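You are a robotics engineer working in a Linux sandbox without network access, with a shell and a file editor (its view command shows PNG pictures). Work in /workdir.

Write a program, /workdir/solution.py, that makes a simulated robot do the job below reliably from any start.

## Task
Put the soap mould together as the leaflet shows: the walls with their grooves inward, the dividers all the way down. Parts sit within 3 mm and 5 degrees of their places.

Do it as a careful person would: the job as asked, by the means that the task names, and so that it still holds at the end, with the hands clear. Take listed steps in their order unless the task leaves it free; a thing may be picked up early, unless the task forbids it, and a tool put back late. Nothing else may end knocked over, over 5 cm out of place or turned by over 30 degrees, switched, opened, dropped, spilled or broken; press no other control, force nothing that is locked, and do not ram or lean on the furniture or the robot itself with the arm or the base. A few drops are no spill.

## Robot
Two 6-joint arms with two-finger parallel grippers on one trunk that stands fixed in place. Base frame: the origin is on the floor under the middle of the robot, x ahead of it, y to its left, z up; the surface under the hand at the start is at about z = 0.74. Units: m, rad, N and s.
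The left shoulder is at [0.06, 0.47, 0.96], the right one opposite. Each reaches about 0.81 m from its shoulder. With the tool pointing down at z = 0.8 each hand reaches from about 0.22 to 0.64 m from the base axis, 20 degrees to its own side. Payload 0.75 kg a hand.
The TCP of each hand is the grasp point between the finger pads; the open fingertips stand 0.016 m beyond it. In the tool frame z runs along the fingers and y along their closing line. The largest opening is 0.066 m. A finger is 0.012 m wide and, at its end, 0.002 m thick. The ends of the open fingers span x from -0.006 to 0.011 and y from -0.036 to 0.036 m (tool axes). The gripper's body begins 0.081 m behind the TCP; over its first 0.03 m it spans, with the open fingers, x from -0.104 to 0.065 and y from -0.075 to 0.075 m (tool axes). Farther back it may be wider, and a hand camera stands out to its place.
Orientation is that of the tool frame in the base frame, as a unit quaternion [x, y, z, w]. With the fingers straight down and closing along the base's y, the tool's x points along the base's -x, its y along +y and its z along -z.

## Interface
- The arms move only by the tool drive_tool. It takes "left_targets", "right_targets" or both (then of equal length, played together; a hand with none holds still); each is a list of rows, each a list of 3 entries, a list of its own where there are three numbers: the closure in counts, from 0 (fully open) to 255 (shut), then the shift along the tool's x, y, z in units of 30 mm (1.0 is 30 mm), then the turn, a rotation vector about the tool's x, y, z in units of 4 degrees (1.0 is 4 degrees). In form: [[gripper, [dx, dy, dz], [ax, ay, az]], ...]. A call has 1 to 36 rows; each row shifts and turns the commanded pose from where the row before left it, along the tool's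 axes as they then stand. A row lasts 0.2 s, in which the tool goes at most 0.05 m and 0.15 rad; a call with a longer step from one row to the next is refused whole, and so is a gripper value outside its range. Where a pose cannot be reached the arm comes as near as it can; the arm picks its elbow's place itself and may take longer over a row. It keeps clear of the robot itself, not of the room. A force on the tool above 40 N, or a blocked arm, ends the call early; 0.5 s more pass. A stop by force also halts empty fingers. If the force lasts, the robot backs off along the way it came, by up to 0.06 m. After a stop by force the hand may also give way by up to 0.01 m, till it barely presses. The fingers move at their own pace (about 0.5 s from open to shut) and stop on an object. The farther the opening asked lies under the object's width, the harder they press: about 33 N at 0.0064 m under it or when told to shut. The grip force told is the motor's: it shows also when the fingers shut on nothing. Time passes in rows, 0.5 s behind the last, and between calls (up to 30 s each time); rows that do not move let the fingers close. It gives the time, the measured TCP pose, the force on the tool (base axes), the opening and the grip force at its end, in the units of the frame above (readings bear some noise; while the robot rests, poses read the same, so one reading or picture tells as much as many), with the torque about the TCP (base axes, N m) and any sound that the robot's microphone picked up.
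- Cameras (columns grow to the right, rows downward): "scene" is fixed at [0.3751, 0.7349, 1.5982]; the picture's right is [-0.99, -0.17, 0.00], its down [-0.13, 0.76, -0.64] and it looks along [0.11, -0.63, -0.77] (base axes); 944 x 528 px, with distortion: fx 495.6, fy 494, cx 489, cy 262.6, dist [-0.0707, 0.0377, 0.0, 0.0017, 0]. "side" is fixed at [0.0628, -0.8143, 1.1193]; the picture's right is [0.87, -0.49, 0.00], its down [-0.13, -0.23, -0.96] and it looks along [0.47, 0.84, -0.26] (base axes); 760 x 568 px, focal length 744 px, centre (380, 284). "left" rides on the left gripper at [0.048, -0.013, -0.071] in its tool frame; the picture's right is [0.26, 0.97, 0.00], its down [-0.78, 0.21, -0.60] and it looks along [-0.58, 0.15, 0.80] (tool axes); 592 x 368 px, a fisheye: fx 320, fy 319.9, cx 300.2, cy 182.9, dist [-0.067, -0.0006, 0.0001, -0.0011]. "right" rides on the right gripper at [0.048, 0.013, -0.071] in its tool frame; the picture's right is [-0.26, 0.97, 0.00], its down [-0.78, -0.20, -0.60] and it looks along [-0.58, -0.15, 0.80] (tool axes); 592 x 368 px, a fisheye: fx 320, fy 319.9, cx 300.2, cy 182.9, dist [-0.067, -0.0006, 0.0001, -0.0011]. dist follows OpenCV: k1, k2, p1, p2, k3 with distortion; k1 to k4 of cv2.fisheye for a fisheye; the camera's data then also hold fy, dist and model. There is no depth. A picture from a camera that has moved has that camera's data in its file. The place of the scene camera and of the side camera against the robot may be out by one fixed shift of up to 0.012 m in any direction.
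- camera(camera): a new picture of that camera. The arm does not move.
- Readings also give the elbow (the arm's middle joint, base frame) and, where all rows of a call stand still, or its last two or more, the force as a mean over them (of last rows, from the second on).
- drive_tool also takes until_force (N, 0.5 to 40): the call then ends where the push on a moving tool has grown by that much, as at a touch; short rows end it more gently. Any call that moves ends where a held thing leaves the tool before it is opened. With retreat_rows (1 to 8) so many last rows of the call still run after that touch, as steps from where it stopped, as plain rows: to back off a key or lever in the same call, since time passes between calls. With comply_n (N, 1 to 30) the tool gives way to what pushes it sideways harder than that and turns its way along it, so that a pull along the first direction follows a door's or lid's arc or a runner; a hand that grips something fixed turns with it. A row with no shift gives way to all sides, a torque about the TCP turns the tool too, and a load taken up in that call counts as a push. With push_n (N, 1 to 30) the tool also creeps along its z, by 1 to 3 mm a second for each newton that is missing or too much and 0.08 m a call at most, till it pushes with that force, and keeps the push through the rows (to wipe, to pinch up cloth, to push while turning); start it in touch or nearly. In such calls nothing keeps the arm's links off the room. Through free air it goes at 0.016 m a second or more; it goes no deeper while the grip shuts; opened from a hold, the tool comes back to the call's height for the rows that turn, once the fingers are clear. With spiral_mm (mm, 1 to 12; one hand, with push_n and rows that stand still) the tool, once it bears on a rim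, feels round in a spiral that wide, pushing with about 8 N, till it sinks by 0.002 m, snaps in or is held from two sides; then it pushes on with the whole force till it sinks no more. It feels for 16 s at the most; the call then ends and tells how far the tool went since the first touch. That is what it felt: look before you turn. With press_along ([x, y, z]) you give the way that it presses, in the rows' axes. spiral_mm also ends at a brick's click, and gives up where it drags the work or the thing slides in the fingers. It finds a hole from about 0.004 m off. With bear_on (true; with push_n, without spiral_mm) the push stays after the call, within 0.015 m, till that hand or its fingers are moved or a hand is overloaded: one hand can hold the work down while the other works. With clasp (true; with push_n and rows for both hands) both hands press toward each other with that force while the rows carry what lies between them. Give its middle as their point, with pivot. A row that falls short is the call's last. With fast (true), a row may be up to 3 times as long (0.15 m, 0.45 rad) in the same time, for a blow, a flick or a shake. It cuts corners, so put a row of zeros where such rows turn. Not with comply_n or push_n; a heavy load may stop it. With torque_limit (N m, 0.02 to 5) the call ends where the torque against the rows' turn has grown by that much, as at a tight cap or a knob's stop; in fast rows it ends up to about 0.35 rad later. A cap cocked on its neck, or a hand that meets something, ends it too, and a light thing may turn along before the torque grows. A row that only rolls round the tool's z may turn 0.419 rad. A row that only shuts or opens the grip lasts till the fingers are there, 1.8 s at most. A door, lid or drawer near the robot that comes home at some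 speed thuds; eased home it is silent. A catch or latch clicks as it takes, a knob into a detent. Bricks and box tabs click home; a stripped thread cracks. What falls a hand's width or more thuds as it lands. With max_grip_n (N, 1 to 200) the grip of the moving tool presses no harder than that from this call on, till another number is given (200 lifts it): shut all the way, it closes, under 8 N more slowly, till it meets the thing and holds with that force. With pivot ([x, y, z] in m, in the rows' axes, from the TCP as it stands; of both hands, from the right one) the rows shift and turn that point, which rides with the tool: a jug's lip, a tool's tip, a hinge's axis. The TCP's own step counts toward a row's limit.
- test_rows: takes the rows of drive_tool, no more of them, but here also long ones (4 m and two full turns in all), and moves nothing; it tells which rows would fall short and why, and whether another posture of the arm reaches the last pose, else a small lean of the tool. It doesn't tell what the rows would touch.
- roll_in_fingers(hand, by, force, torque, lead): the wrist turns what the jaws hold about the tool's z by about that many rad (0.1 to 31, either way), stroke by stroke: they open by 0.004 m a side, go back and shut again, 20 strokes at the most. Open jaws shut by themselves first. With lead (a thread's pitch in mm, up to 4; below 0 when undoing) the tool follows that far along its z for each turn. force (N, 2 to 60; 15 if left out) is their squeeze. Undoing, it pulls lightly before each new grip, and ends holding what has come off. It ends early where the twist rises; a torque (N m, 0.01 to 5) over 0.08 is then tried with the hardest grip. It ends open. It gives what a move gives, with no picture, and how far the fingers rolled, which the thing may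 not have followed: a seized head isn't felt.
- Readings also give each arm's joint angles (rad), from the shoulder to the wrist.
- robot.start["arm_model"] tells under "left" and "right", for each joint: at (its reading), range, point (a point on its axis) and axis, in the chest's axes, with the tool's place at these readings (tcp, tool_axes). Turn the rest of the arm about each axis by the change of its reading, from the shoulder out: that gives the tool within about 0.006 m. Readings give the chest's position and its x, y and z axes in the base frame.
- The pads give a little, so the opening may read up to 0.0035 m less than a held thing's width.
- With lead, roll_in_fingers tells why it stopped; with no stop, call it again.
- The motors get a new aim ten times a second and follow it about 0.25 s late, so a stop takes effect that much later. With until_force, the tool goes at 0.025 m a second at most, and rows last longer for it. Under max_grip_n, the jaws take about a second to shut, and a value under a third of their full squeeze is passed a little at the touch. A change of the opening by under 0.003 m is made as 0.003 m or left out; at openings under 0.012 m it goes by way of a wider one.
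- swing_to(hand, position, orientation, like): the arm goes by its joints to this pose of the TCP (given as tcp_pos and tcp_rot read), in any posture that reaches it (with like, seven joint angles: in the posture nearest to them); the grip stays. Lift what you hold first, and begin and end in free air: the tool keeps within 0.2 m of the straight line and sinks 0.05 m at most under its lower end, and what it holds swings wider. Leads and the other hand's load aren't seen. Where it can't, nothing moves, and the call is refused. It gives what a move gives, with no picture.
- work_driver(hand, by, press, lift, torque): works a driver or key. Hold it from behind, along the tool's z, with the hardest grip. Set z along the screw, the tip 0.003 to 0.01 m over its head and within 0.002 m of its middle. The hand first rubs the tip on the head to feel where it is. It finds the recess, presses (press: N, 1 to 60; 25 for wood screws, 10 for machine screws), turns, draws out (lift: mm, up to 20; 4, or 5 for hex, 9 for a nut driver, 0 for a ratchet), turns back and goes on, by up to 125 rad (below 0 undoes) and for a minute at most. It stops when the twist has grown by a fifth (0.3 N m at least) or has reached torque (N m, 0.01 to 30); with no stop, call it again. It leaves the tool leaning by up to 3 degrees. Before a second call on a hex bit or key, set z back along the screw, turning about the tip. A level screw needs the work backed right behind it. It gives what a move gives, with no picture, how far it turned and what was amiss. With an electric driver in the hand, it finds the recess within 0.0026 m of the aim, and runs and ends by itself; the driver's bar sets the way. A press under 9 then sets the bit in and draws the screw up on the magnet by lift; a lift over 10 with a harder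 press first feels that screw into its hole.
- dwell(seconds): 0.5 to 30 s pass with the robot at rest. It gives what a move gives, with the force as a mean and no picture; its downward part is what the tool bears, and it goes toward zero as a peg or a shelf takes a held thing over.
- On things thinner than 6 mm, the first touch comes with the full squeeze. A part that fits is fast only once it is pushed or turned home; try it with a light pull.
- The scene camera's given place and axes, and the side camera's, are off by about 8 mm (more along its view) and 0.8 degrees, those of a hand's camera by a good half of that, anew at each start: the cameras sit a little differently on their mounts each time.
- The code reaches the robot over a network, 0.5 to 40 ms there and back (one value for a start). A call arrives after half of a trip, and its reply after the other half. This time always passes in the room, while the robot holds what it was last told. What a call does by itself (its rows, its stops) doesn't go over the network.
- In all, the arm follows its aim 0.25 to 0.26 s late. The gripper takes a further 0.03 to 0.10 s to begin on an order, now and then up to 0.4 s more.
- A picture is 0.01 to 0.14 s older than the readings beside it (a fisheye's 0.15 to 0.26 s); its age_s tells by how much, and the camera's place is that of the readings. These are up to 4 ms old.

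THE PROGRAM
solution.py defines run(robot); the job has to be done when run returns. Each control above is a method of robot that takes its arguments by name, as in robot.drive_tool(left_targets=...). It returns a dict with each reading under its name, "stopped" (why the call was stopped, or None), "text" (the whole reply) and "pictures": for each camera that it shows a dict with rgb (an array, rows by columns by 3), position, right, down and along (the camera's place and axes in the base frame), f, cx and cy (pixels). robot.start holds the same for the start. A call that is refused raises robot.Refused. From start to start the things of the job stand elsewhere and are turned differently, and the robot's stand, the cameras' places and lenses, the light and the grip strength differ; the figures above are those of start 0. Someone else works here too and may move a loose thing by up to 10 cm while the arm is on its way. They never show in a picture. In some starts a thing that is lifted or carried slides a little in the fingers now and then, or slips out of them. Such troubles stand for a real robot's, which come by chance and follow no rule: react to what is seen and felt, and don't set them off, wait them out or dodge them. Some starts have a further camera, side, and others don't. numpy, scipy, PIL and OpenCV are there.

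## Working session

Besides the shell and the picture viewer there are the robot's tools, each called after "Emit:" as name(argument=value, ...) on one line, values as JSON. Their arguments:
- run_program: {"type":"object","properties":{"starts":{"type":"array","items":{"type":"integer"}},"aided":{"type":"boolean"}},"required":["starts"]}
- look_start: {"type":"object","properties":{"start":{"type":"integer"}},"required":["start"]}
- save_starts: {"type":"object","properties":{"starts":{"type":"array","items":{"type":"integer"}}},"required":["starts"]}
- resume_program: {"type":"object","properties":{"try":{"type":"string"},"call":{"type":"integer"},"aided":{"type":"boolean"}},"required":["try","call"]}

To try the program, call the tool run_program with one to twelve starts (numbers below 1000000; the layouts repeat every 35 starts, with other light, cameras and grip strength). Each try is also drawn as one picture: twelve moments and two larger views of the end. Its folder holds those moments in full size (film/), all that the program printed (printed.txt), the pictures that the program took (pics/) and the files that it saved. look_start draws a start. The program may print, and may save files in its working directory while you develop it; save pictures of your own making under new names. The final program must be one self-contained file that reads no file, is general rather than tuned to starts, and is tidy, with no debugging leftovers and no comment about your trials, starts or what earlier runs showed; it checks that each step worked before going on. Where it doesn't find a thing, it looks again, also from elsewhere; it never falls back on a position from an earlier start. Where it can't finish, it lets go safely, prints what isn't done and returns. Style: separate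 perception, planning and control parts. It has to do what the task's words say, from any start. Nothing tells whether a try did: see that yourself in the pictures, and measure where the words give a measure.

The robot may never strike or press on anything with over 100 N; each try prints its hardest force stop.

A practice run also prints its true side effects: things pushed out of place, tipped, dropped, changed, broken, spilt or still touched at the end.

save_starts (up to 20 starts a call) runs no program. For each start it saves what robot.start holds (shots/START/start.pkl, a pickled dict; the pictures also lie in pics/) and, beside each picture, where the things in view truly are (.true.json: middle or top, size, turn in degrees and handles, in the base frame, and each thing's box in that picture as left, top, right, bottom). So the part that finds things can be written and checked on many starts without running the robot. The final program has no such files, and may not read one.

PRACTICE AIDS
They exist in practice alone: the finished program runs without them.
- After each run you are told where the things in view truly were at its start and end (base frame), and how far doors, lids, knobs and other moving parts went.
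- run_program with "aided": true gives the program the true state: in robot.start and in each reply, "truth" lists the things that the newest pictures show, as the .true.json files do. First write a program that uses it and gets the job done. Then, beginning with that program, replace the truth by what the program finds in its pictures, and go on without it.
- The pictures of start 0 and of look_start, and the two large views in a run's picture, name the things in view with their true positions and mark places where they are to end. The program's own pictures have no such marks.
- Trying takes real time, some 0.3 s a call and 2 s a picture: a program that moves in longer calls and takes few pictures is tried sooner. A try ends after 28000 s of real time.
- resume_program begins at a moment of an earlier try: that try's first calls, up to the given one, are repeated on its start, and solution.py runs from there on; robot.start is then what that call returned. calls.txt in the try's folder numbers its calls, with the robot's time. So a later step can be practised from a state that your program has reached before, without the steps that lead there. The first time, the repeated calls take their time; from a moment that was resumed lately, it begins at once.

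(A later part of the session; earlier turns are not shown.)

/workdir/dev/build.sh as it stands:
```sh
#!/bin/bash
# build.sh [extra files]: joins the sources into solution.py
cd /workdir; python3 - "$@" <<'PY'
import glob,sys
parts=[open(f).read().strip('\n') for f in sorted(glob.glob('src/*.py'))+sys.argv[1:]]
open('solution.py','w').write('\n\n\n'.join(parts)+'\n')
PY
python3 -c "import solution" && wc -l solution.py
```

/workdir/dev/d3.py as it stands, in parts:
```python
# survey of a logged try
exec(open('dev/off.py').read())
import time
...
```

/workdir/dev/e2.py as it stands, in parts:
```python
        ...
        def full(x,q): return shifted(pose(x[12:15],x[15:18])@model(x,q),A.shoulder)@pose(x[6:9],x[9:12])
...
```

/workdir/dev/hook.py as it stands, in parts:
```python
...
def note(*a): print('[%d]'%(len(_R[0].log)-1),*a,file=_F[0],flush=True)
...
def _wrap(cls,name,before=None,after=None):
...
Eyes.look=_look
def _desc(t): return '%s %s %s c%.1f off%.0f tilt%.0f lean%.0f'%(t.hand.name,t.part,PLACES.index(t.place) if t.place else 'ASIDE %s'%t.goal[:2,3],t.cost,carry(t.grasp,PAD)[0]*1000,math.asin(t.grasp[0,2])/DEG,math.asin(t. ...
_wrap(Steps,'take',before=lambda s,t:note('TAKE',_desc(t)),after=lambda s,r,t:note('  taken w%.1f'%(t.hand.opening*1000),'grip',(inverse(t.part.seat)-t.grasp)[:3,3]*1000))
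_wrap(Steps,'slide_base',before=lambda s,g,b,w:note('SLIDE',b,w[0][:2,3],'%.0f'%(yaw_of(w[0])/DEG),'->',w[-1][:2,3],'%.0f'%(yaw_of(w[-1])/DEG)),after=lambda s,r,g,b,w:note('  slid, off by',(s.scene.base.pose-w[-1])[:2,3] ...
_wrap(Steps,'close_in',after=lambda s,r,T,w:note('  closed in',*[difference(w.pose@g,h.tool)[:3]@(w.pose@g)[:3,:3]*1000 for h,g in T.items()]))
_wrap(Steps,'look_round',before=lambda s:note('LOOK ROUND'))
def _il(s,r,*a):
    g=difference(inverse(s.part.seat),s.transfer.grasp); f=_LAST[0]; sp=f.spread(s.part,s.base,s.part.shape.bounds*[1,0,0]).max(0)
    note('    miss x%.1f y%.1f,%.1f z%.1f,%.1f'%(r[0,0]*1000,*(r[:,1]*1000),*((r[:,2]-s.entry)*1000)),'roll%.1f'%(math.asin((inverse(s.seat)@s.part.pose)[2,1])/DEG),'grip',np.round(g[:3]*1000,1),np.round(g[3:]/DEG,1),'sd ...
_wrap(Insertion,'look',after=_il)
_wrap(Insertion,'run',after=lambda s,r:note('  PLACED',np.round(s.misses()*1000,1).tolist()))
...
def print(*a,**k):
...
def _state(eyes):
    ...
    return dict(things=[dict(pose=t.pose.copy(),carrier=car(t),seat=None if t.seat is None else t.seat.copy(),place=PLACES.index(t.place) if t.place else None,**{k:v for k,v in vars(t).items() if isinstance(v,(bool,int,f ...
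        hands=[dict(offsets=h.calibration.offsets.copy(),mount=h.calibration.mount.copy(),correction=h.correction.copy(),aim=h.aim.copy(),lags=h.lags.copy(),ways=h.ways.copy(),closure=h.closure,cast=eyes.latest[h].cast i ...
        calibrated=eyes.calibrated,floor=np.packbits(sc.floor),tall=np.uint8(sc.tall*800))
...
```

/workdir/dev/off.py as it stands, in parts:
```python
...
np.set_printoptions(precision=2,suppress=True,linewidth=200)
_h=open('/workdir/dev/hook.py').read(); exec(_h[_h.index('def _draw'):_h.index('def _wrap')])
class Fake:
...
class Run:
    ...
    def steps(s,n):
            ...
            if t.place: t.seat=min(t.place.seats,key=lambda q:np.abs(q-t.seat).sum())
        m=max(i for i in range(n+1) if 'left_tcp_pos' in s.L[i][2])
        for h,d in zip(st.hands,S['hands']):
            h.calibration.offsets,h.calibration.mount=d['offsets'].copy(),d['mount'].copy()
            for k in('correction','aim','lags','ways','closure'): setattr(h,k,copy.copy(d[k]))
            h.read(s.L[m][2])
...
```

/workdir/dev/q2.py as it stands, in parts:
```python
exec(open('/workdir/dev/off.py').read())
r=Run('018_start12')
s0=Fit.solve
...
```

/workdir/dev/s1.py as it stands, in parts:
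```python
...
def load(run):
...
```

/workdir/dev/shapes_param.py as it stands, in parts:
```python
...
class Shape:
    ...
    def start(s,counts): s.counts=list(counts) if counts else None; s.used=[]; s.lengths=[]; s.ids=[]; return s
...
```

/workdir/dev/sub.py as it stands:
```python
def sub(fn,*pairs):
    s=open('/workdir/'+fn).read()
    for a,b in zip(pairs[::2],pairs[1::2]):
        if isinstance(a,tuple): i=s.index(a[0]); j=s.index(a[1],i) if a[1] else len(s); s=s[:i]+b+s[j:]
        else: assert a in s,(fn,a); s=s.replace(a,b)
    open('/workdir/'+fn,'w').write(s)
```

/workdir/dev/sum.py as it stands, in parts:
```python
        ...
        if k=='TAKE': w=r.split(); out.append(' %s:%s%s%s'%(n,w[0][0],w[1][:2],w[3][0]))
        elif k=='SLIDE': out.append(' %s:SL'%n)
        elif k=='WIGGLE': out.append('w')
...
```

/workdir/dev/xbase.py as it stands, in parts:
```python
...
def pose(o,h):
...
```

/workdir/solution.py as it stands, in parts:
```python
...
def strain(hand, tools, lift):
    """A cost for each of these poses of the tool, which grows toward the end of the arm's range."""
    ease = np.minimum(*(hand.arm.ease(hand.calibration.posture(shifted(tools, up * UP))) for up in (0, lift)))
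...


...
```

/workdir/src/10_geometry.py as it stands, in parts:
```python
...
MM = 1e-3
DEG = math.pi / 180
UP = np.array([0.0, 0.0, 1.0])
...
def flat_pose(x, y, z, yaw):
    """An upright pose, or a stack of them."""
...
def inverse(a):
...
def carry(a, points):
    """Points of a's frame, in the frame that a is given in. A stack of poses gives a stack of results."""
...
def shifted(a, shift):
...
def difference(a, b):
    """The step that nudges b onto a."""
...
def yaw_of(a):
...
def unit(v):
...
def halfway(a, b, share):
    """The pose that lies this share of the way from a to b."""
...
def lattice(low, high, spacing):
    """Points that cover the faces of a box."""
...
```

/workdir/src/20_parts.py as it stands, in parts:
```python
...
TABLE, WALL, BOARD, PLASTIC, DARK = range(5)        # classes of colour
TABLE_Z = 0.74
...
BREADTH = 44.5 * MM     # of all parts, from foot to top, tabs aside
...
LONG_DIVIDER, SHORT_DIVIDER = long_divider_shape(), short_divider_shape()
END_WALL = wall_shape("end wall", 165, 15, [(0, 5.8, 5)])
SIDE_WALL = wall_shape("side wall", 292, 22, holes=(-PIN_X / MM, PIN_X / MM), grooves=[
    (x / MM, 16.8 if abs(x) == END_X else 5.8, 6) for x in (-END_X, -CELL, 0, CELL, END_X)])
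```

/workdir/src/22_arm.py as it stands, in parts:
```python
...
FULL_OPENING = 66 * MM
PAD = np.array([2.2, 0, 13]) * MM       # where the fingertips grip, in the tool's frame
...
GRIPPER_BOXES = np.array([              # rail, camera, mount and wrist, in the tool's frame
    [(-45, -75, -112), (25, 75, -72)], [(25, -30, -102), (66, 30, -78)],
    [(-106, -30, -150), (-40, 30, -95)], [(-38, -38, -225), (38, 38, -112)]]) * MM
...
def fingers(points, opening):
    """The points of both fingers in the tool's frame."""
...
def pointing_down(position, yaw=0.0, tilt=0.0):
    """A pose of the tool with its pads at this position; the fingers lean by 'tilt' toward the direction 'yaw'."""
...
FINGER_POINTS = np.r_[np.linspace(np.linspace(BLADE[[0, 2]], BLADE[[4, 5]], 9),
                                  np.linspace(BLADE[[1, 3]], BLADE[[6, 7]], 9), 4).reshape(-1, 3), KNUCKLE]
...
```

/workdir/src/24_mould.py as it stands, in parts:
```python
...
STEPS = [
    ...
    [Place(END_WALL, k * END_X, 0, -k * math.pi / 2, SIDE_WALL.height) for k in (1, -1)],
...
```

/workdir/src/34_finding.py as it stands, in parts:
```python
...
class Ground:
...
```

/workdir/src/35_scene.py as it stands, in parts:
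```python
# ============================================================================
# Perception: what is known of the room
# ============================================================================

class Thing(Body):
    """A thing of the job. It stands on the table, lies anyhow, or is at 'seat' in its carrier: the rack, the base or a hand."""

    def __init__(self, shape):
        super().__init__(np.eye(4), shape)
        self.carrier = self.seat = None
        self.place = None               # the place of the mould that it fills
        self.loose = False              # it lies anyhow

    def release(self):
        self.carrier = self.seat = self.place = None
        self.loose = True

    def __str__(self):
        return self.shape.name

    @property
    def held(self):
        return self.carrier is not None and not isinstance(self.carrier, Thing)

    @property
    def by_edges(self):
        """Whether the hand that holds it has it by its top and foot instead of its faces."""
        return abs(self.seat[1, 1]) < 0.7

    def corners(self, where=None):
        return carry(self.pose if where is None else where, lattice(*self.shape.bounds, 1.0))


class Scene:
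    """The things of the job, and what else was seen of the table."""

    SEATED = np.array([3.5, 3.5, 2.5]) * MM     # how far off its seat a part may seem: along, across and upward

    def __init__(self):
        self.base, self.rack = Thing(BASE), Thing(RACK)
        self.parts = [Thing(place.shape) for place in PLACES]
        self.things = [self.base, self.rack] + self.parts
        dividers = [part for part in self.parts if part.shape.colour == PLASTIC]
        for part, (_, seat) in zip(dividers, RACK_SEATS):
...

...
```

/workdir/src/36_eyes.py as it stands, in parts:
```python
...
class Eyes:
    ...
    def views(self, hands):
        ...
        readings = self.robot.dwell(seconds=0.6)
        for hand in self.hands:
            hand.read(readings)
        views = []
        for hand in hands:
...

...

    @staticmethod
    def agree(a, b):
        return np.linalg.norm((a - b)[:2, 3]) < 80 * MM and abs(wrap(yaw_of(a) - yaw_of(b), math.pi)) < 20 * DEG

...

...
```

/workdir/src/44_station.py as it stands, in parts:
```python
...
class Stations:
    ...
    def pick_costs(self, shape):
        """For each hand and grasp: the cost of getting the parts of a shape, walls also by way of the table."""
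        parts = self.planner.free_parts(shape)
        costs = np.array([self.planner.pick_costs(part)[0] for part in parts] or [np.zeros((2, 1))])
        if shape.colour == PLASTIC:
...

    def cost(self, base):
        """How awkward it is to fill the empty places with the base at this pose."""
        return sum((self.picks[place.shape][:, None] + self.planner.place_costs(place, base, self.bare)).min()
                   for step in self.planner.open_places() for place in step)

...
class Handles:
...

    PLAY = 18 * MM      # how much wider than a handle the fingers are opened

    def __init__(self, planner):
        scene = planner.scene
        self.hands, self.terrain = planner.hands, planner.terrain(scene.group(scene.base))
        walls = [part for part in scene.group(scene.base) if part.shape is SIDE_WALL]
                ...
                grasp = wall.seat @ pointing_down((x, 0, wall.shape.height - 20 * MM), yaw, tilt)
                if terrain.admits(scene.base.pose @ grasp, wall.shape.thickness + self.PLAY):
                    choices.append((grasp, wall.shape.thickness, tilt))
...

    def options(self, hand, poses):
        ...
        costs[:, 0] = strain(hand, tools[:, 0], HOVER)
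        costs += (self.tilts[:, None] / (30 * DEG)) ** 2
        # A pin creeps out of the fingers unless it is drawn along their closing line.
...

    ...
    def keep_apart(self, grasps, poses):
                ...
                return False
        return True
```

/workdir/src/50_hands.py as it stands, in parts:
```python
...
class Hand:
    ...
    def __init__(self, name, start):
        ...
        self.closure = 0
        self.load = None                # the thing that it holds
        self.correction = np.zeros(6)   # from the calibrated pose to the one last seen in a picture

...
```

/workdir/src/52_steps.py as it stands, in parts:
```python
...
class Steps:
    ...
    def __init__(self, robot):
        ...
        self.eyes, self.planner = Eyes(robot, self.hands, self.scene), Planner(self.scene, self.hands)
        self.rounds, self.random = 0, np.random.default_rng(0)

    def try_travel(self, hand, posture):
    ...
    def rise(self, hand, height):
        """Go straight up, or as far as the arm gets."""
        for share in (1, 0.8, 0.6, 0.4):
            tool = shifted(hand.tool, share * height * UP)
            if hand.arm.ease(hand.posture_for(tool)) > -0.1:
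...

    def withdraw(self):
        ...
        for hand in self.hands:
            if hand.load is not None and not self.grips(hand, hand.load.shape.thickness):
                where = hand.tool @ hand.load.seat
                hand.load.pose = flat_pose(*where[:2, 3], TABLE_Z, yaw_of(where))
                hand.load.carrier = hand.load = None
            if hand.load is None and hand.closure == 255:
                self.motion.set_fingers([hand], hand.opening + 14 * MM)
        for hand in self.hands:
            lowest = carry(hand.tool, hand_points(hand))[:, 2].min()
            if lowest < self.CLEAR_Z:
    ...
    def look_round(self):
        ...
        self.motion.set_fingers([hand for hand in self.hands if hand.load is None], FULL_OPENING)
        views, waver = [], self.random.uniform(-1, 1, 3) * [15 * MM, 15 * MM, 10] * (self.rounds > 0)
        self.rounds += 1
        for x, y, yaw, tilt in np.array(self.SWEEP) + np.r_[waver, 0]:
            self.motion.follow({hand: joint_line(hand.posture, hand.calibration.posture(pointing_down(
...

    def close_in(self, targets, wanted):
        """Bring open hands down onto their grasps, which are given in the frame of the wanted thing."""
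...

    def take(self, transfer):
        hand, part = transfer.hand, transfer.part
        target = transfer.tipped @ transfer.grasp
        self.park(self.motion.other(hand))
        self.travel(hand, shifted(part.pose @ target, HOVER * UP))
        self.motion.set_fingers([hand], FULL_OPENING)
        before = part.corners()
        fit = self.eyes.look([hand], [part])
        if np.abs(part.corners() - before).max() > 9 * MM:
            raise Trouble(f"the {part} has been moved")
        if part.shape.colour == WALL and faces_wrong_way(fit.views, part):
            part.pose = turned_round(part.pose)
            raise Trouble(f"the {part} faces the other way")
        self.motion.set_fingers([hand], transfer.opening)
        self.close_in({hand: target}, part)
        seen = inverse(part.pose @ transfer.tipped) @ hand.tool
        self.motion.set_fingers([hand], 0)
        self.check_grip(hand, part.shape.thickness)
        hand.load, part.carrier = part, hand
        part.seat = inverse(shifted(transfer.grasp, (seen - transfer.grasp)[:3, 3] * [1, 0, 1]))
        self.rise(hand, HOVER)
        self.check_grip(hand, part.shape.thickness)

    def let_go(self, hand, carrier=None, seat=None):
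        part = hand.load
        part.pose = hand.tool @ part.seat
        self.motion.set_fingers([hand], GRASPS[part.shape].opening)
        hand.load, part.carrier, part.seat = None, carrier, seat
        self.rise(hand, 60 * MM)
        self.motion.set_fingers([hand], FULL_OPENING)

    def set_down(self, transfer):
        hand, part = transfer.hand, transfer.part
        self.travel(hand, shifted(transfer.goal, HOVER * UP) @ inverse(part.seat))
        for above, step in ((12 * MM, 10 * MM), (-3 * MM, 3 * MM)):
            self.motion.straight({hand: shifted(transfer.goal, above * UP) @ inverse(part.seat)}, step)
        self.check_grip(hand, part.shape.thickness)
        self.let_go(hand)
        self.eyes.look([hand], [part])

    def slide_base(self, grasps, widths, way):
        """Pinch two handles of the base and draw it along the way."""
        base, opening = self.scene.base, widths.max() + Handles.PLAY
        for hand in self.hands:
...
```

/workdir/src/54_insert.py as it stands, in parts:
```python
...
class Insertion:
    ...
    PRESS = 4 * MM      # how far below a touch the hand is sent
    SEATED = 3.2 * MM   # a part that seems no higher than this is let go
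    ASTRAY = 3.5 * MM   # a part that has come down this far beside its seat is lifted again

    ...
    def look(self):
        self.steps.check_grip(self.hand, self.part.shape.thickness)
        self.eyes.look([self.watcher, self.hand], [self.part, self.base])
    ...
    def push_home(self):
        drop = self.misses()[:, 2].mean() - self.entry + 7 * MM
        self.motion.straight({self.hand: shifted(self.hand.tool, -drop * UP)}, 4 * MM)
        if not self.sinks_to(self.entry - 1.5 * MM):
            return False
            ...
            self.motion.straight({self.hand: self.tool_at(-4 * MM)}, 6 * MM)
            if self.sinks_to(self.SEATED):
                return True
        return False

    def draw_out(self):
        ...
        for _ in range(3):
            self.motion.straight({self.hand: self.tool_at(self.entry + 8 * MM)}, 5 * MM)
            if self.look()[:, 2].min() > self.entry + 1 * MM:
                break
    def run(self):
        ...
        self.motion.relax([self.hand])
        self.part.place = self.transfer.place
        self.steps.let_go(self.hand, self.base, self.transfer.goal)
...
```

```bash
cd /workdir; cat > src/42_transfers.py <<'EOF'
# ============================================================================
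# Planning: how a part gets into a hand
# ============================================================================

HOVER = 70 * MM         # from how far back a hand looks at its grasp, and how far it lifts
PLAY = 16 * MM          # how much wider than a thing the fingers are opened


def backed(tools, distance):
    """Poses of the tool, drawn back as steeply as the plane of the fingers allows."""
    closing = tools[..., :3, 1]
    return shifted(tools, distance * unit(UP - closing * closing[..., 2:]))


def strain(hand, tools, lift):
    """A cost for each of these poses of the tool, which grows toward the end of the arm's range."""
    ease = np.minimum(*(hand.arm.ease(hand.calibration.posture(backed(tools, back))) for back in (0, lift)))
    return np.where((ease > 0.04) & (tools[..., 2, 2] < -0.4), 0.25 / (np.maximum(ease, 0) + 0.05), np.inf)


def hold_strain(hand, tools, opening, terrain=None, lift=HOVER):
    """The strain of poses in which the fingers are round a part, as far as there is room for them."""
    costs = strain(hand, tools, lift)
    if terrain is not None:
        reached = np.isfinite(costs)
        costs[reached] = np.where(terrain.admits(tools[reached], opening), costs[reached], np.inf)
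    return costs


class Grasp:
    """A pose of the tool in a part's frame, with the part's width there.

    'target' is where the open hand is sent: the part tips from there into the grasp as the fingers shut."""

    def __init__(self, where, target, width, opening, sink):
        self.pose, self.target, self.width, self.opening, self.sink = where, target, width, opening, sink


class Grasps:
    """A choice of grasps of one kind, each with a cost. The fingers slant along the part, if at all."""

    def __init__(self, width, frames, offsets, best_offset, leans=(0,), sink=0.0):
        choices = list(itertools.product(frames, offsets, (-1, 1), (0, math.pi), np.arange(-30, 36, 5) * DEG))
        self.poses = np.array([frame @ pointing_down((sign * offset * MM, 0, sink * abs(tilt)), yaw, tilt)
                               for frame, offset, sign, yaw, tilt in choices])
        self.costs = np.array([((offset - best_offset) / 22) ** 2 + (tilt / (18 * DEG)) ** 2
                               for _, offset, _, _, tilt in choices])
        self.width, self.opening, self.leans, self.sink = width, width + PLAY, np.array(leans) * DEG, sink
        self.tipped = np.array([frames[0] @ pose(turn=(lean, 0, 0)) @ inverse(frames[0]) for lean in self.leans])

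    def grasp(self, index, lean=0):
        return Grasp(self.poses[index], self.tipped[lean] @ self.poses[index], self.width,
                     self.opening + 30 * MM * abs(self.leans[lean]), self.sink)


def face_grasps(shape, depth, offsets):
    """From the top. A wall that is out of reach otherwise is taken with a lean, and tips over a little in the grip."""
    return Grasps(shape.thickness, [pose((0, 0, shape.height - depth * MM))], offsets, 0,
                  (0, -9, 9, -18, 18) if shape.colour == WALL else (0,))


def edge_grasps(shape, offsets):
    """For a part that lies on a face: by its top and foot, with the fingertips sunk onto what it lies on."""
    frames = [pose((0, 0, BREADTH / 2), (roll, 0, 0)) @ pose((0, 0, 6.5 * MM - shape.thickness / 2))
              for roll in (-math.pi / 2, math.pi / 2)]
    return Grasps(BREADTH, frames, offsets, offsets[0], sink=5.5 * MM)


GRASPS = {SIDE_WALL: face_grasps(SIDE_WALL, 20, (13, 25, 42)), END_WALL: face_grasps(END_WALL, 20, (11, 25, 42, 56)),
          LONG_DIVIDER: face_grasps(LONG_DIVIDER, 19, (13, 28)), SHORT_DIVIDER: face_grasps(SHORT_DIVIDER, 18, (19, 23))}
EDGE_GRASPS = {SIDE_WALL: edge_grasps(SIDE_WALL, (42, 76)), END_WALL: edge_grasps(END_WALL, (40, 62)),
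               LONG_DIVIDER: edge_grasps(LONG_DIVIDER, (44, 78, 100)), SHORT_DIVIDER: edge_grasps(SHORT_DIVIDER, (56, 70))}


class Picks:
    """The ways to take a part from where it rests: poses of the tool on the part, and their costs for each hand."""

    def __init__(self, planner, part, grasps):
        terrain, targets = planner.terrain([part]), part.pose @ grasps.tipped[:, None] @ grasps.poses
        costs = np.array([hold_strain(hand, targets, grasps.opening, terrain) for hand in planner.hands])
        costs += grasps.costs + 60 * np.abs(grasps.leans)[:, None] + planner.whims(costs.shape)
        self.hands, self.part, self.grasps, self.poses = planner.hands, part, grasps, grasps.poses
        self.costs, self.leans = costs.min(1), costs.argmin(1)

    def transfer(self, cost, hand, index):
        return Transfer(cost, self.hands[hand], self.part, self.grasps.grasp(index, self.leans[hand, index]))


class Passes:
    """The same for a part that a hand holds already: it keeps it, or holds it out for the other hand."""

    COST = 8.0
    MEETINGS = np.array([pose((x, y, z), (0, 0, yaw * DEG)) @ pose(turn=(0, pitch * DEG, 0)) @ pose(turn=(roll * DEG, 0, 0))
                         for x, y, z, yaw, pitch, roll in itertools.product(
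                             (0.32, 0.4), (-0.05, 0.05), (0.9, 0.96), range(0, 360, 15), (-18, 0, 18), (-52, -38, 0, 38, 52))])
    BODY = np.concatenate([lattice(low, high, 12 * MM) for low, high in GRIPPER_BOXES])

    def __init__(self, planner, part, giver, grip, width):
        self.hands, self.part, self.grasps = planner.hands, part, GRASPS[part.shape]
        self.giver, self.taker = sorted(self.hands, key=lambda hand: hand is not giver)
        self.grip, self.poses = grip, np.r_[self.grasps.poses, [grip]]
        self.costs, self.meetings = np.full((2, len(self.poses)), np.inf), {}
        self.costs[self.hands.index(giver), -1] = 0
        self.meet(planner.terrain([part]), self.beside(width))

    def gripper(self, opening):
        return np.concatenate([self.BODY, *fingers(FINGER_POINTS, opening)])

    def beside(self, width):
        """The grasps that the taker can come to without touching the giver."""
        giver, taker = [carry(self.grip, self.gripper(width + PLAY))], self.gripper(self.grasps.opening)
        return [index for index, grasp in enumerate(self.grasps.poses) if apart(
            carry(shifted(grasp, 0 * UP)[None].repeat(3, 0), taker) + np.array([0, 25, 50])[:, None, None] * MM * UP, giver, 22 * MM)]

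    def meet(self, terrain, indices):
        """For each of these grasps, the easiest pose in which the part can be held out."""
        poses = self.MEETINGS[np.isfinite(strain(self.giver, self.MEETINGS @ self.grip, HOVER))]
        low = np.r_[carry(self.grip, Terrain.BODY), self.part.corners(np.eye(4))]
        poses = poses[Terrain.gap(terrain.wide, carry(poses, low)) > 35 * MM]
        giving = strain(self.giver, poses @ self.grip, HOVER) + 10 * (poses[:, 2, 3] - 0.9)
        for index in indices if len(poses) else []:
            costs = giving + strain(self.taker, poses @ self.grasps.poses[index], HOVER)
            for k in np.argsort(costs)[:4]:
                if np.isfinite(costs[k]) and self.arms_apart(poses[k], self.grasps.poses[index]):
                    self.costs[self.hands.index(self.taker), index] = self.COST + costs[k] + self.grasps.costs[index]
                    self.meetings[index] = poses[k]
                    break

    def arms_apart(self, where, grasp):
        giver, taker = self.giver.calibration, self.taker.calibration
        links = giver.links(giver.posture(where @ self.grip)) + [carry(where @ self.grip, Terrain.BODY)]
        hover = backed(where @ grasp, HOVER)
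        return apart(taker.links(taker.posture(where @ grasp)) + [carry(hover, Terrain.BODY)], links, 45 * MM)

    def transfer(self, cost, hand, index):
        if self.hands[hand] is self.giver or index not in self.meetings:
            return Transfer(cost, self.giver, self.part, None)
        return Transfer(cost, self.taker, self.part, self.grasps.grasp(index), self.meetings[index])
EOF
cat > src/43_planner.py <<'EOF'
# ============================================================================
# Planning: which hand takes which part, and where to
# ============================================================================

class Transfer:
    """A hand takes a part by a grasp, unless it has it already, and brings it to a goal.

    If the other hand has the part, that holds it out at the pose 'meeting' first.
    The goal is a seat in a place of the mould, a pose on the table, or None if it is to be chosen later."""

    def __init__(self, cost, hand, part, grasp, meeting=None):
        self.cost, self.hand, self.part, self.grasp, self.meeting = cost, hand, part, grasp, meeting
        self.goal = self.place = None

    def to(self, goal, place=None):
        self.goal, self.place = goal, place
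        return self


def cheapest(transfers):
    return min(transfers, key=lambda transfer: transfer.cost)


class Planner:
    """Chooses the transfers."""

    DETOUR = 15.0       # the cost of setting a part down on the way
    HOPELESS = 100.0    # the cost of setting it down where nothing is gained by that

    def __init__(self, scene, hands):
        self.scene, self.hands = scene, hands
        self.unrest = 0         # setbacks since the last part went in: the more, the more the choices vary
        self.random = np.random.default_rng(0)

    def whims(self, shape):
        return self.random.uniform(0, min(max(self.unrest - 1, 0), 4), shape)

    def terrain(self, without=()):
        return Terrain(self.scene, [thing for thing in self.scene.things if not thing.held and thing not in without])

    def open_places(self):
        """The places that are still empty, step by step."""
        filled = [part.place for part in self.scene.parts]
        return [places for places in ([place for place in step if place not in filled] for step in STEPS) if places]

    def places_for(self, part):
        return [place for step in self.open_places() for place in step if place.shape is part.shape]

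    def free_parts(self, shape):
        return [part for part in self.scene.parts if part.shape is shape and part.place is None]

    def picks(self, part):
        return Picks(self, part, GRASPS[part.shape])

    def place_costs(self, place, base, terrain, grips):
        """For each hand, seat and grip: the cost of filling a place, with the base at this pose."""
        tools, opening = (base @ place.seats)[:, None] @ grips, GRASPS[place.shape].opening
        return np.array([2 * hold_strain(hand, tools, opening, terrain, place.entry + 25 * MM) for hand in self.hands])

    def direct(self, ways, place):
        """The transfer straight into a place, by the best of these ways to get the part."""
        costs = ways.costs[:, None] + self.place_costs(place, self.scene.base.pose, self.terrain([ways.part]), ways.poses)
        hand, seat, grip = np.unravel_index(costs.argmin(), costs.shape)
        return ways.transfer(costs.min(), hand, grip).to(place.seats[seat], place)

    def spots(self, part, taken):
        """Poses on the table where a part can stand with room round it."""
        taken = grown(np.uint8(taken | ~self.scene.floor), 24 * MM) > 0
        x, y, yaw = np.meshgrid(np.arange(0.24, 0.63, 0.035), np.arange(-0.56, 0.57, 0.04), np.arange(8) * math.pi / 4)
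        poses = flat_pose(x.ravel(), y.ravel(), TABLE_Z, yaw.ravel())
        return poses[~taken[Ground.cells(carry(poses, lattice(*part.shape.bounds, 20 * MM)))].any(1)]

    def aside(self, ways, places, base, keep_free=False):
        """The transfer to a spot on the table from which the part goes best into one of these places."""
        part, terrain, grasps = ways.part, self.terrain([ways.part]), GRASPS[ways.part.shape]
        ends = np.min([self.place_costs(place, base, Terrain(self.scene, ()), grasps.poses) for place in places], axis=(0, 2))

        def costs_via(spots, terrain):
            there = np.array([hold_strain(hand, spots[:, None] @ ways.poses, grasps.opening, terrain) for hand in self.hands])
            onward = (there[..., :len(grasps.poses)] + (grasps.costs + ends)[:, None]).min((0, 2))
            return ways.costs[:, None] + there + np.minimum(onward, self.HOPELESS)[:, None]

        spots = self.spots(part, (terrain.narrow > TABLE_Z + 1 * MM) | keep_free)
        if not len(spots):
            return ways.transfer(np.inf, 0, 0)
        spots = spots[np.argsort(costs_via(spots, None).min((0, 2)))[:40]]
        costs = costs_via(spots, terrain)
        hand, spot, grip = np.unravel_index(costs.argmin(), costs.shape)
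        return ways.transfer(costs.min() + self.DETOUR / 3, hand, grip).to(spots[spot])

    def onward(self, ways):
        """The best transfer of one part: into a place if it is its turn, or else onto the table."""
        places = self.places_for(ways.part)
        options = [self.direct(ways, place) for place in places if place in self.open_places()[0]]
        if not options or cheapest(options).cost > (2 * self.DETOUR if ways.part.shape.colour == WALL else self.HOPELESS):
            options.append(self.aside(ways, places, self.scene.base.pose))
        return cheapest(options)

    def for_load(self, hand):
        part = hand.load
        best = self.onward(Passes(self, part, hand, inverse(part.seat), hand.width))
        if np.isinf(best.cost):
            raise Trouble(f"the {hand.name} hand cannot bring the {part} anywhere")
        return best

    def for_fallen(self, part):
        """The transfer for a part that lies anyhow: by its faces if that can be done, or else by its edges."""
        best = self.onward(self.picks(part))
        picks = Picks(self, part, EDGE_GRASPS[part.shape])
        for choice in np.argsort(picks.costs, axis=None)[:24:2] if best.cost > 2 * self.DETOUR else []:
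            edgewise = picks.transfer(picks.costs.flat[choice], *np.unravel_index(choice, picks.costs.shape))
            if edgewise.cost < best.cost and Passes(self, part, edgewise.hand, edgewise.grasp.pose, BREADTH).meetings:
                return edgewise
        return best

    def for_step(self):
        """The transfer that best begins what is left of the present step."""
        places = self.open_places()[0]
        ways, walls = [self.picks(part) for part in self.free_parts(places[0].shape)], places[0].shape.colour == WALL
        table = {(way, place): self.direct(way, place) for way in ways for place in places}
        pairs = min((list(zip(order, places)) for order in itertools.permutations(ways)), key=lambda pairs: sum(
            min(table[pair].cost, 2 * self.DETOUR if walls else self.HOPELESS) for pair in pairs))
        best = cheapest(table[pair] for pair in pairs)
        if best.cost > self.DETOUR and walls:
            for way, place in pairs:
                detour = self.aside(way, [place], self.scene.base.pose)
                if detour.cost < min(best.cost, self.HOPELESS):
                    return detour
        if np.isinf(best.cost):
            raise Trouble(f"no hand can bring a {best.part} to its place")
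        return best
EOF
python3 - <<'EOF'
exec(open('/workdir/dev/sub.py').read())
sub('src/42_transfers.py','''apart(
            carry(shifted(grasp, 0 * UP)[None].repeat(3, 0), taker) + np.array([0, 25, 50])[:, None, None] * MM * UP, giver, 22 * MM)]''',
'''apart(
            [carry(shifted(grasp, back * MM * UP), taker) for back in (0, 25, 50)], giver, 22 * MM)]''')
sub('src/35_scene.py','''    def __init__(self):
        self.base, self.rack''','''    def __init__(self):
        self.forget()

    def forget(self):
        self.base, self.rack''')
sub('src/36_eyes.py','''        for hand in self.hands:
            hand.calibration.forget()
''','''        self.scene.forget()
        for hand in self.hands:
            hand.calibration.forget()
''')
sub('src/44_station.py',
'''        parts = self.planner.free_parts(shape)
        costs = np.array([self.planner.pick_costs(part)[0] for part in parts] or [np.zeros((2, 1))])''',
'''        costs = [self.planner.picks(part).costs for part in self.planner.free_parts(shape)]
        costs = np.array([some for some in costs if shape.colour == WALL or np.isfinite(some).any()] or [np.zeros((2, 1))])''',
'''self.planner.place_costs(place, base, self.bare)).min()
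                   for''','''self.planner.place_costs(
            place, base, self.bare, GRASPS[place.shape].poses)).min() for''',
'''    PLAY = 18 * MM      # how much wider than a handle the fingers are opened

''','','self.PLAY','PLAY',
'''self.hands, self.terrain = planner.hands, planner.terrain(scene.group(scene.base))''','''self.hands, self.terrain, self.whims = planner.hands, planner.terrain(scene.group(scene.base)), planner.whims''',
'''(self.tilts[:, None] / (30 * DEG)) ** 2''','''(self.tilts[:, None] / (30 * DEG)) ** 2 + 0.3 * self.whims((len(costs), 1))''')
sub('src/50_hands.py','''        self.load = None                # the thing that it holds
''','''        self.load, self.width = None, 0.0       # the part that it holds, and how wide that is between the fingers
''')
sub('src/52_steps.py',
'''self.grips(hand, hand.load.shape.thickness):
                where = hand.tool @ hand.load.seat
                hand.load.pose = flat_pose(*where[:2, 3], TABLE_Z, yaw_of(where))
                hand.load.carrier = hand.load = None
            if hand.load is None and hand.closure == 255:
                self.motion.set_fingers([hand], hand.opening + 14 * MM)
        for hand in self.hands:
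            lowest''','''self.grips(hand, hand.width):
                hand.load.pose = hand.tool @ hand.load.seat
                hand.load.release()
                hand.load = None
            if hand.load is None and hand.closure == 255:
                self.motion.set_fingers([hand], min(hand.opening + PLAY, FULL_OPENING))
        for hand in sorted(self.hands, key=lambda hand: hand.load is not None):
            if not apart(*(arm_points(one, [one.posture]) for one in self.hands)) and hand.load is None:
                self.rise(hand, HOVER)
            lowest''',
'''        """Go straight up, or as far as the arm gets."""
        for share in (1, 0.8, 0.6, 0.4):
            tool = shifted(hand.tool, share * height * UP)''','''        """Draw the hand back, upward, or as far as the arm gets."""
        for share in (1, 0.8, 0.6, 0.4):
            tool = backed(hand.tool, share * height)''',
('    def close_in(','    @staticmethod\n    def grips'),'''    def close_in(self, hand, grasp, part, lookers):
        """Bring an open hand down onto its grasp."""
        for _ in range(3):
            self.motion.reach({hand: backed(part.pose @ grasp.target, 26 * MM)})
            self.eyes.look(lookers, [part])
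            if hand.distance_to(backed(part.pose @ grasp.target, 26 * MM)) < 2.5 * MM:
                break
        self.motion.straight({hand: backed(part.pose @ grasp.target, -grasp.sink)}, 7 * MM)

''',
('    def take(','    def set_down'),'''    def take(self, transfer):
        """Take a part from where it rests, or from the other hand."""
        hand, part, grasp, other = transfer.hand, transfer.part, transfer.grasp, self.motion.other(transfer.hand)
        lookers = [hand, other] if part.held else [hand]
        if part.held:
            self.park(hand)
            self.travel(other, transfer.meeting @ inverse(part.seat))
            part.pose = other.tool @ part.seat
        else:
            self.park(other)
        self.travel(hand, backed(part.pose @ grasp.target, HOVER))
        self.motion.set_fingers([hand], FULL_OPENING)
        self.check_part(part, lookers, grasp)
        self.motion.set_fingers([hand], grasp.opening)
        self.close_in(hand, grasp, part, lookers)
        off, closing = (inverse(part.pose) @ hand.tool - grasp.target)[:3, 3], grasp.pose[:3, 1]
        self.motion.set_fingers([hand], 0)
        self.check_grip(hand, grasp.width)
        giver, other.load = other.load and other, None
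        hand.load, hand.width, part.carrier, part.loose = part, grasp.width, hand, False
        part.seat = inverse(shifted(grasp.pose, off - closing * (off @ closing)))
        if giver:
            self.open_and_rise(giver)
            self.park(giver)
        else:
            self.rise(hand, HOVER)
        self.check_grip(hand, grasp.width)

    def check_part(self, part, lookers, grasp):
        """Look whether a part is as the plan has it."""
        before = part.corners()
        fit = self.eyes.look(lookers, [part])
        if not part.held and np.abs(part.corners() - before).max() > 9 * MM:
            raise Trouble(f"the {part} has been moved")
        if part.shape.colour == WALL and grasp.width < BREADTH and faces_wrong_way(fit.views[:1], part):
            part.pose = turned_round(part.pose)
            part.seat = turned_round(part.seat) if part.held else None
            raise Trouble(f"the {part} faces the other way")

    def open_and_rise(self, hand):
        self.motion.set_fingers([hand], hand.width + PLAY)
        self.rise(hand, 60 * MM)
        self.motion.set_fingers([hand], FULL_OPENING)

    def let_go(self, hand, lookers):
        """Let go of a part and look where it has come to rest."""
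        part = hand.load
        part.pose, hand.load = hand.tool @ part.seat, None
        part.release()
        self.open_and_rise(hand)
        return part

''',
'''        self.check_grip(hand, part.shape.thickness)
        self.let_go(hand)
        self.eyes.look([hand], [part])''','''        self.check_grip(hand, hand.width)
        self.let_go(hand)
        part.loose = False
        self.eyes.look([hand], [part])''',
'''    def let_go(self, hand, lookers):
        """Let go of a part and look where it has come to rest."""
''','''    def let_go(self, hand):
''','''        self.open_and_rise(hand)
        return part
''','''        self.open_and_rise(hand)
''','Handles.PLAY','PLAY',
'''waver = [], self.random.uniform(-1, 1, 3) * [15 * MM, 15 * MM, 10] * (self.rounds > 0)
        self.rounds += 1
''','''waver = [], self.planner.random.uniform(-1, 1, 3) * [15 * MM, 15 * MM, 10] * (self.planner.unrest > 0)
''','''        self.rounds, self.random = 0, np.random.default_rng(0)
''','')
sub('src/54_insert.py',
'self.part.shape.thickness)','self.hand.width)',
'''    SEATED = 3.2 * MM   # a part that seems no higher than this is let go
''','''    SEATED = 3.2 * MM   # a part that seems no higher than this needs no more pushing
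    NEARLY = 11 * MM    # from here it may drop home by itself, should the fingers have come to rest on something
''',
'self.entry + 7 * MM\n','self.entry + 8 * MM\n','self.entry - 1.5 * MM','self.entry - 3.5 * MM',
'''                return True
        return False

    def draw''','''                return True
            if self.misses()[:, 2].max() < self.NEARLY:
                return True
        return False

    def draw''',
'''            if self.sinks_to(self.SEATED):
                return True
            if self.misses''','''            if self.sinks_to(self.SEATED) or self.misses''',
('''        self.part.place = self.transfer.place''',None),'''        self.steps.let_go(self.hand)
        self.part.pose = halfway(self.part.pose, self.seat, 0.5)
        self.eyes.look([self.watcher, self.hand], [self.part, self.base])
        self.steps.scene.settle(self.part)
        if self.part.place is None:
            raise Trouble(f"the {self.part} is not all the way down")
''')
open('/workdir/src/60_job.py','w').write('''# ============================================================================
# The job
# ============================================================================

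class Job:
    """Puts the mould together, looking round anew whenever a step has not turned out as planned."""

    MOST_UNREST = 10        # setbacks with no part going in
    MOST_SETBACKS = 25
    MOST_TRANSFERS = 24     # between two setbacks

    def __init__(self, robot):
        self.steps = Steps(robot)
        self.scene, self.planner, self.hands = self.steps.scene, self.steps.planner, self.steps.hands

    def carry_out(self, transfer):
        if transfer.grasp is not None:
            self.steps.take(transfer)
        if transfer.goal is None:
            self.carry_out(self.planner.for_load(transfer.hand))
        elif transfer.place is None:
            self.steps.set_down(transfer)
        else:
            Insertion(self.steps, transfer).run()
            self.planner.unrest = 0

    def put_right(self):
        """Deal with what a hand holds and with what has fallen."""
        for hand in self.hands:
            if hand.load is not None:
                self.carry_out(self.planner.for_load(hand))
        for part in self.scene.parts:
            if part.loose and self.planner.urgent(part):
                transfer = self.planner.for_fallen(part)
                if np.isfinite(transfer.cost):
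                    self.carry_out(transfer)

    def bring_base_near(self):
        for _ in range(self.MOST_TRANSFERS):
            stations = Stations(self.planner)
            if stations.well_placed():
                return
            slide = stations.best_slide()
            if slide.obstacles:
                transfer = cheapest(self.planner.aside(self.planner.picks(part), self.planner.places_for(part), slide.poses[-1],
                                                       slide.swept(self.scene.base)) for part in slide.obstacles)
                if np.isinf(transfer.cost):
                    raise Trouble(f"the {transfer.part} cannot be set aside")
                self.carry_out(transfer)
            else:
                self.steps.slide_base(*Handles(self.planner).best(slide.poses))
        raise Trouble("the base does not come within reach")

    def work(self):
        """One pass, from a look round to the end of the job. True if the look round showed nothing left to do."""
        self.steps.look_round()
        if not self.planner.open_places():
            return True
        self.put_right()
        if self.planner.open_places():
            self.bring_base_near()
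        for _ in range(self.MOST_TRANSFERS):
            self.put_right()
            if self.planner.open_places():
                self.carry_out(self.planner.for_step())
        return False

    def give_up(self):
        """Set down what is held, get clear and tell what is left to do."""
        try:
            self.steps.withdraw()
            for hand in self.hands:
                if hand.load is not None:
                    self.steps.lay_down(hand)
                self.steps.park(hand)
        except Exception as trouble:
            print(f"Could not get clear: {trouble}")
        print("Not in place: " + (", ".join(str(part) for part in self.scene.parts if part.place is None) or "unsure"))

    def run(self):
        troubled = False
        for _ in range(self.MOST_SETBACKS):
            try:
                if troubled:
                    self.steps.withdraw()
                troubled = False
                if self.work():
                    return print("The mould is complete.")
            except Exception as trouble:
                print(f"Setback: {trouble}")
                troubled, self.planner.unrest = True, self.planner.unrest + 1
                if self.planner.unrest >= self.MOST_UNREST:
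                    break
        self.give_up()


def run(robot):
    Job(robot).run()
''')
sub('src/43_planner.py','''    def picks(self''','''    def urgent(self, part):
        """Whether a fallen part has to be taken up now. A divider may wait for its turn, unless it lies on the base."""
        over_base = (Ground.outline(part.corners()) & Ground.outline(self.scene.base.corners())).any()
        return part.shape.colour == WALL or part.shape is self.open_places()[0][0].shape or over_base

    def picks(self''')
sub('src/52_steps.py','''    def slide_base(''','''    def lay_down(self, hand):
        """Lower a part onto a free spot of the table, in whatever way it is held, and let go."""
        part, tool = hand.load, hand.tool
        spots = self.planner.spots(part, self.planner.terrain().narrow > TABLE_Z + 1 * MM)
        held = flat_pose(0, 0, 0, -yaw_of(tool @ part.seat)) @ shifted(tool, -(tool @ part.seat)[:3, 3])
        tools = shifted(spots @ held, (2 * MM - carry(held, hand_points(hand))[:, 2].min()) * UP)
        tool = tools[strain(hand, tools, HOVER).argmin()]
        self.travel(hand, shifted(tool, HOVER * UP))
        self.motion.straight({hand: tool})
        self.let_go(hand)

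    def slide_base(''')
sub('dev/hook.py',
('def _desc(t)',"_wrap(Steps,'slide_base'"),'''def _desc(t):
    g=t.grasp
    return '%s %s %s c%.1f'%(t.hand.name,t.part,PLACES.index(t.place) if t.place else 'ASIDE %s'%t.goal[:2,3] if t.goal is not None else 'EDGE',t.cost)+(' off%.0f tilt%.0f lean%.0f'%(carry(g.pose,PAD)[0]*1000,math.asin(g.pose[0,2])/DEG,np.linalg.norm(difference(g.target,g.pose)[3:])/DEG) if g else '')+(' MEET %s %s'%(t.meeting[:3,3],_eul(t.meeting)) if t.meeting is not None else '')
def _eul(p): return Rotation.from_matrix(p[:3,:3]).as_euler('ZYX',degrees=True).round()
_wrap(Steps,'take',before=lambda s,t:note('TAKE',_desc(t)),after=lambda s,r,t:note('  taken w%.1f'%(t.hand.opening*1000),'grip',(inverse(t.part.seat)-t.grasp.pose)[:3,3]*1000))
_wrap(Planner,'for_load',after=lambda s,r,h:note('ONWARD',_desc(r)))
_wrap(Eyes,'survey',after=lambda s,r,v:note('  surveyed',*['LOOSE %s %s %s'%(p,np.round(carry(p.pose,p.shape.bounds.mean(0))*1000),_eul(p.pose)) for p in s.scene.parts if p.loose]))
_wrap(Finder,'find',before=lambda s,t:note('  find',t) if s.scene.floor.any() else 0)
''',
("_wrap(Steps,'close_in'","_wrap(Steps,'look_round'"),'''_wrap(Steps,'close_in',after=lambda s,r,h,g,w,l:note('  closed in',difference(w.pose@g.target,h.tool)[:3]@(w.pose@g.target)[:3,:3]*1000,'rot',difference(w.pose@g.target,h.tool)[3:]@(w.pose@g.target)[:3,:3]/DEG))
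''',
"g=difference(inverse(s.part.seat),s.transfer.grasp);","g=difference(inverse(s.part.seat),vars(s).setdefault('g0',s.transfer.grasp.pose if s.transfer.grasp else inverse(s.part.seat)));",
"closure=h.closure,","closure=h.closure,width=h.width,")
sub('dev/off.py',"'ways','closure'): setattr(h,k,copy.copy(d[k]))","'ways','closure','width'): setattr(h,k,copy.copy(d.get(k,0)))")
EOF
dev/build.sh dev/hook.py; cat > dev/q3.py <<'EOF'
exec(open('/workdir/dev/off.py').read())
import time
exec(_h[_h.index('def _desc'):_h.index("_wrap(Steps,'take'")])
r=Run('018_start12'); st=r.steps(106); sc=st.scene; P=st.planner
for h in st.hands: h.posture=h.home.copy()
sc.put(sc.base,flat_pose(.353,.03,TABLE_Z,0))
for p,xy in zip(sc.parts[:4],((.7,.1),(.7,.2),(.7,.3),(.7,.4))): p.pose=flat_pose(*xy,TABLE_Z,0)
rng=np.random.default_rng(1)
for part in (sc.parts[0],sc.parts[2],sc.parts[4],sc.parts[5]):
  old=part.pose
  for k in range(3):
    x,y=(rng.uniform(.35,.5),rng.uniform(.28,.45)) if part.shape.colour==WALL else (rng.uniform(.28,.5),-rng.uniform(.16,.22))
    part.release(); part.pose=flat_pose(x,y,TABLE_Z+part.shape.thickness/2,rng.uniform(-.5,.5)+math.pi*rng.integers(2))@pose(turn=(rng.choice([-1,1])*math.pi/2,0,0))@pose((0,0,-BREADTH/2))
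    t0=time.time(); t=P.for_fallen(part); print(_desc(t),'%.1fs'%(time.time()-t0))
    if np.isfinite(t.cost):
        h=t.hand; h.load,h.width,part.carrier,part.seat=part,BREADTH,h,inverse(t.grasp.pose); t0=time.time()
        print('     ->',_desc(P.for_load(h)),'%.1fs'%(time.time()-t0)); h.load=None
  part.release(); part.loose=False; part.pose=old
  for pl in [pl for pl in PLACES if pl.shape is part.shape and part.shape is not SHORT_DIVIDER]:
      q=P.free_parts(part.shape)[0]; q.place,q.carrier,q.seat,q.pose=pl,sc.base,pl.seats[0],sc.base.pose@pl.seats[0]
EOF
python3 dev/q3.py
```

```text
2746 solution.py
left side wall EDGE c0.4 off-42 tilt-0 lean0 0.6s
     -> right side wall 1 c10.8 off25 tilt-5 lean0 MEET [ 0.32 -0.05  0.9 ] [ 0. 18. 52.] 0.2s
left side wall EDGE c0.4 off42 tilt0 lean0 0.5s
     -> right side wall 1 c11.1 off-25 tilt5 lean0 MEET [ 0.32 -0.05  0.9 ] [180. -18. -52.] 0.2s
left side wall EDGE c0.4 off-42 tilt0 lean0 0.4s
     -> right side wall 1 c11.9 off25 tilt-20 lean0 MEET [0.32 0.05 0.9 ] [-30.  18.  38.] 0.1s
left end wall EDGE c0.4 off40 tilt-5 lean0 1.0s
     -> right end wall 3 c10.9 off-11 tilt15 lean0 MEET [ 0.32 -0.05  0.9 ] [180. -18. -52.] 0.3s
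left end wall EDGE c0.4 off-40 tilt5 lean0 1.0s
     -> right end wall 3 c11.4 off25 tilt0 lean0 MEET [ 0.32 -0.05  0.9 ] [-135.   18.  -52.] 0.3s
left end wall EDGE c0.4 off-40 tilt0 lean0 0.9s
     -> right end wall 2 c13.3 off25 tilt-20 lean0 MEET [0.32 0.05 0.9 ] [-30.  18.  38.] 0.2s
right long divider EDGE c0.4 off44 tilt-0 lean0 0.4s
     -> left long divider 4 c10.6 off-13 tilt15 lean0 MEET [0.32 0.05 0.9 ] [-60. -18. -38.] 0.1s
right long divider EDGE c0.4 off44 tilt0 lean0 0.5s
     -> left long divider 4 c10.0 off-13 tilt5 lean0 MEET [ 0.32 -0.05  0.9 ] [ 45. -18. -52.] 0.1s
right long divider EDGE c0.4 off44 tilt-0 lean0 0.5s
     -> left long divider 4 c10.6 off-13 tilt15 lean0 MEET [ 0.32 -0.05  0.9 ] [-165.  -18.   38.] 0.1s
right short divider EDGE c0.4 off56 tilt0 lean0 0.7s
     -> left short divider 7 c10.2 off-19 tilt0 lean0 MEET [0.32 0.05 0.9 ] [-45. -18. -52.] 0.2s
right short divider EDGE c0.4 off56 tilt-0 lean0 0.6s
     -> left short divider 7 c10.2 off-19 tilt0 lean0 MEET [0.32 0.05 0.9 ] [-45. -18. -52.] 0.2s
right short divider EDGE c0.4 off56 tilt0 lean0 0.7s
     -> left short divider 7 c10.2 off-19 tilt0 lean0 MEET [ 0.32 -0.05  0.9 ] [-135.   18.   38.] 0.2s
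```

```bash
cd /workdir; cat > dev/drops.py <<'EOF'
# development only: drop parts on purpose and rescue them
def _drop(steps,part,rng,lift=None):
    P=steps.planner; ways=P.picks(part); h,i=np.unravel_index(ways.costs.argmin(),ways.costs.shape)
    t=ways.transfer(ways.costs.min(),h,i)
    if np.isinf(t.cost): return False
    steps.take(t); hand=t.hand
    w=hand.tool@part.seat; sign=rng.choice([-1,1])
    for s in (sign,-sign,0):
        g=shifted(w,np.r_[rng.uniform(-.02,.02,2),0])@pose(turn=(s*rng.uniform(20,35)*DEG,0,0))@inverse(part.seat)
        if hand.arm.ease(hand.posture_for(g))>0: break
    steps.motion.straight({hand:g}); note('DROP',part)
    try: steps.motion.set_fingers([hand],FULL_OPENING)
    except Trouble: pass
    steps.withdraw(); steps.look_round()
    for t in _R[0].log[-1][2].get('truth',[]): pass
    return True
def _work(self):
    st,P=self.steps,self.planner
    if not hasattr(self,'todo'):
        self.rng=np.random.default_rng(int(abs(_R[0].start['left_tcp_pos'][0])*1e6))
        self.todo=[self.scene.parts.index(p) for p in []]+[int(self.rng.integers(0,2)),int(self.rng.integers(2,4)),int(self.rng.choice([4,5,6,7]))]
        self.rng.shuffle(self.todo)
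    st.look_round()
    while True:
        for hand in self.hands:
            if hand.load is not None: self.carry_out(self.aside_load(hand))
        for part in self.scene.parts:
            if part.loose and not getattr(part,'tried',0)>2:
                part.tried=getattr(part,'tried',0)+1
                t=P.for_fallen(part); note('FALLEN',_desc(t))
                if np.isfinite(t.cost):
                    st.take(t); self.carry_out(self.aside_load(t.hand)); note('RESCUED',part); part.tried=9
        if not self.todo: return True
        _drop(st,self.scene.parts[self.todo.pop()],self.rng)
def _aside_load(self,hand):
    P,part=self.planner,hand.load
    t=P.aside(Passes(P,part,hand,inverse(part.seat),hand.width),P.places_for(part),self.scene.base.pose); note('ONWARD',_desc(t))
    if np.isinf(t.cost): raise Trouble('no way on')
    return t
Job.work=_work; Job.aside_load=_aside_load; Job.MOST_UNREST=4
EOF
python3 - <<'EOF'
exec(open('/workdir/dev/sub.py').read())
sub('dev/sum.py',"        elif k=='SLIDE'","        elif k in('DROP','RESCUED'): out.append(' %s:%s %s'%(n,k,r))\n        elif k=='surveyed' and r: out.append(' {%s}'%r)\n        elif k=='SLIDE'")
EOF
dev/build.sh dev/hook.py dev/drops.py
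```

```text
2788 solution.py
```

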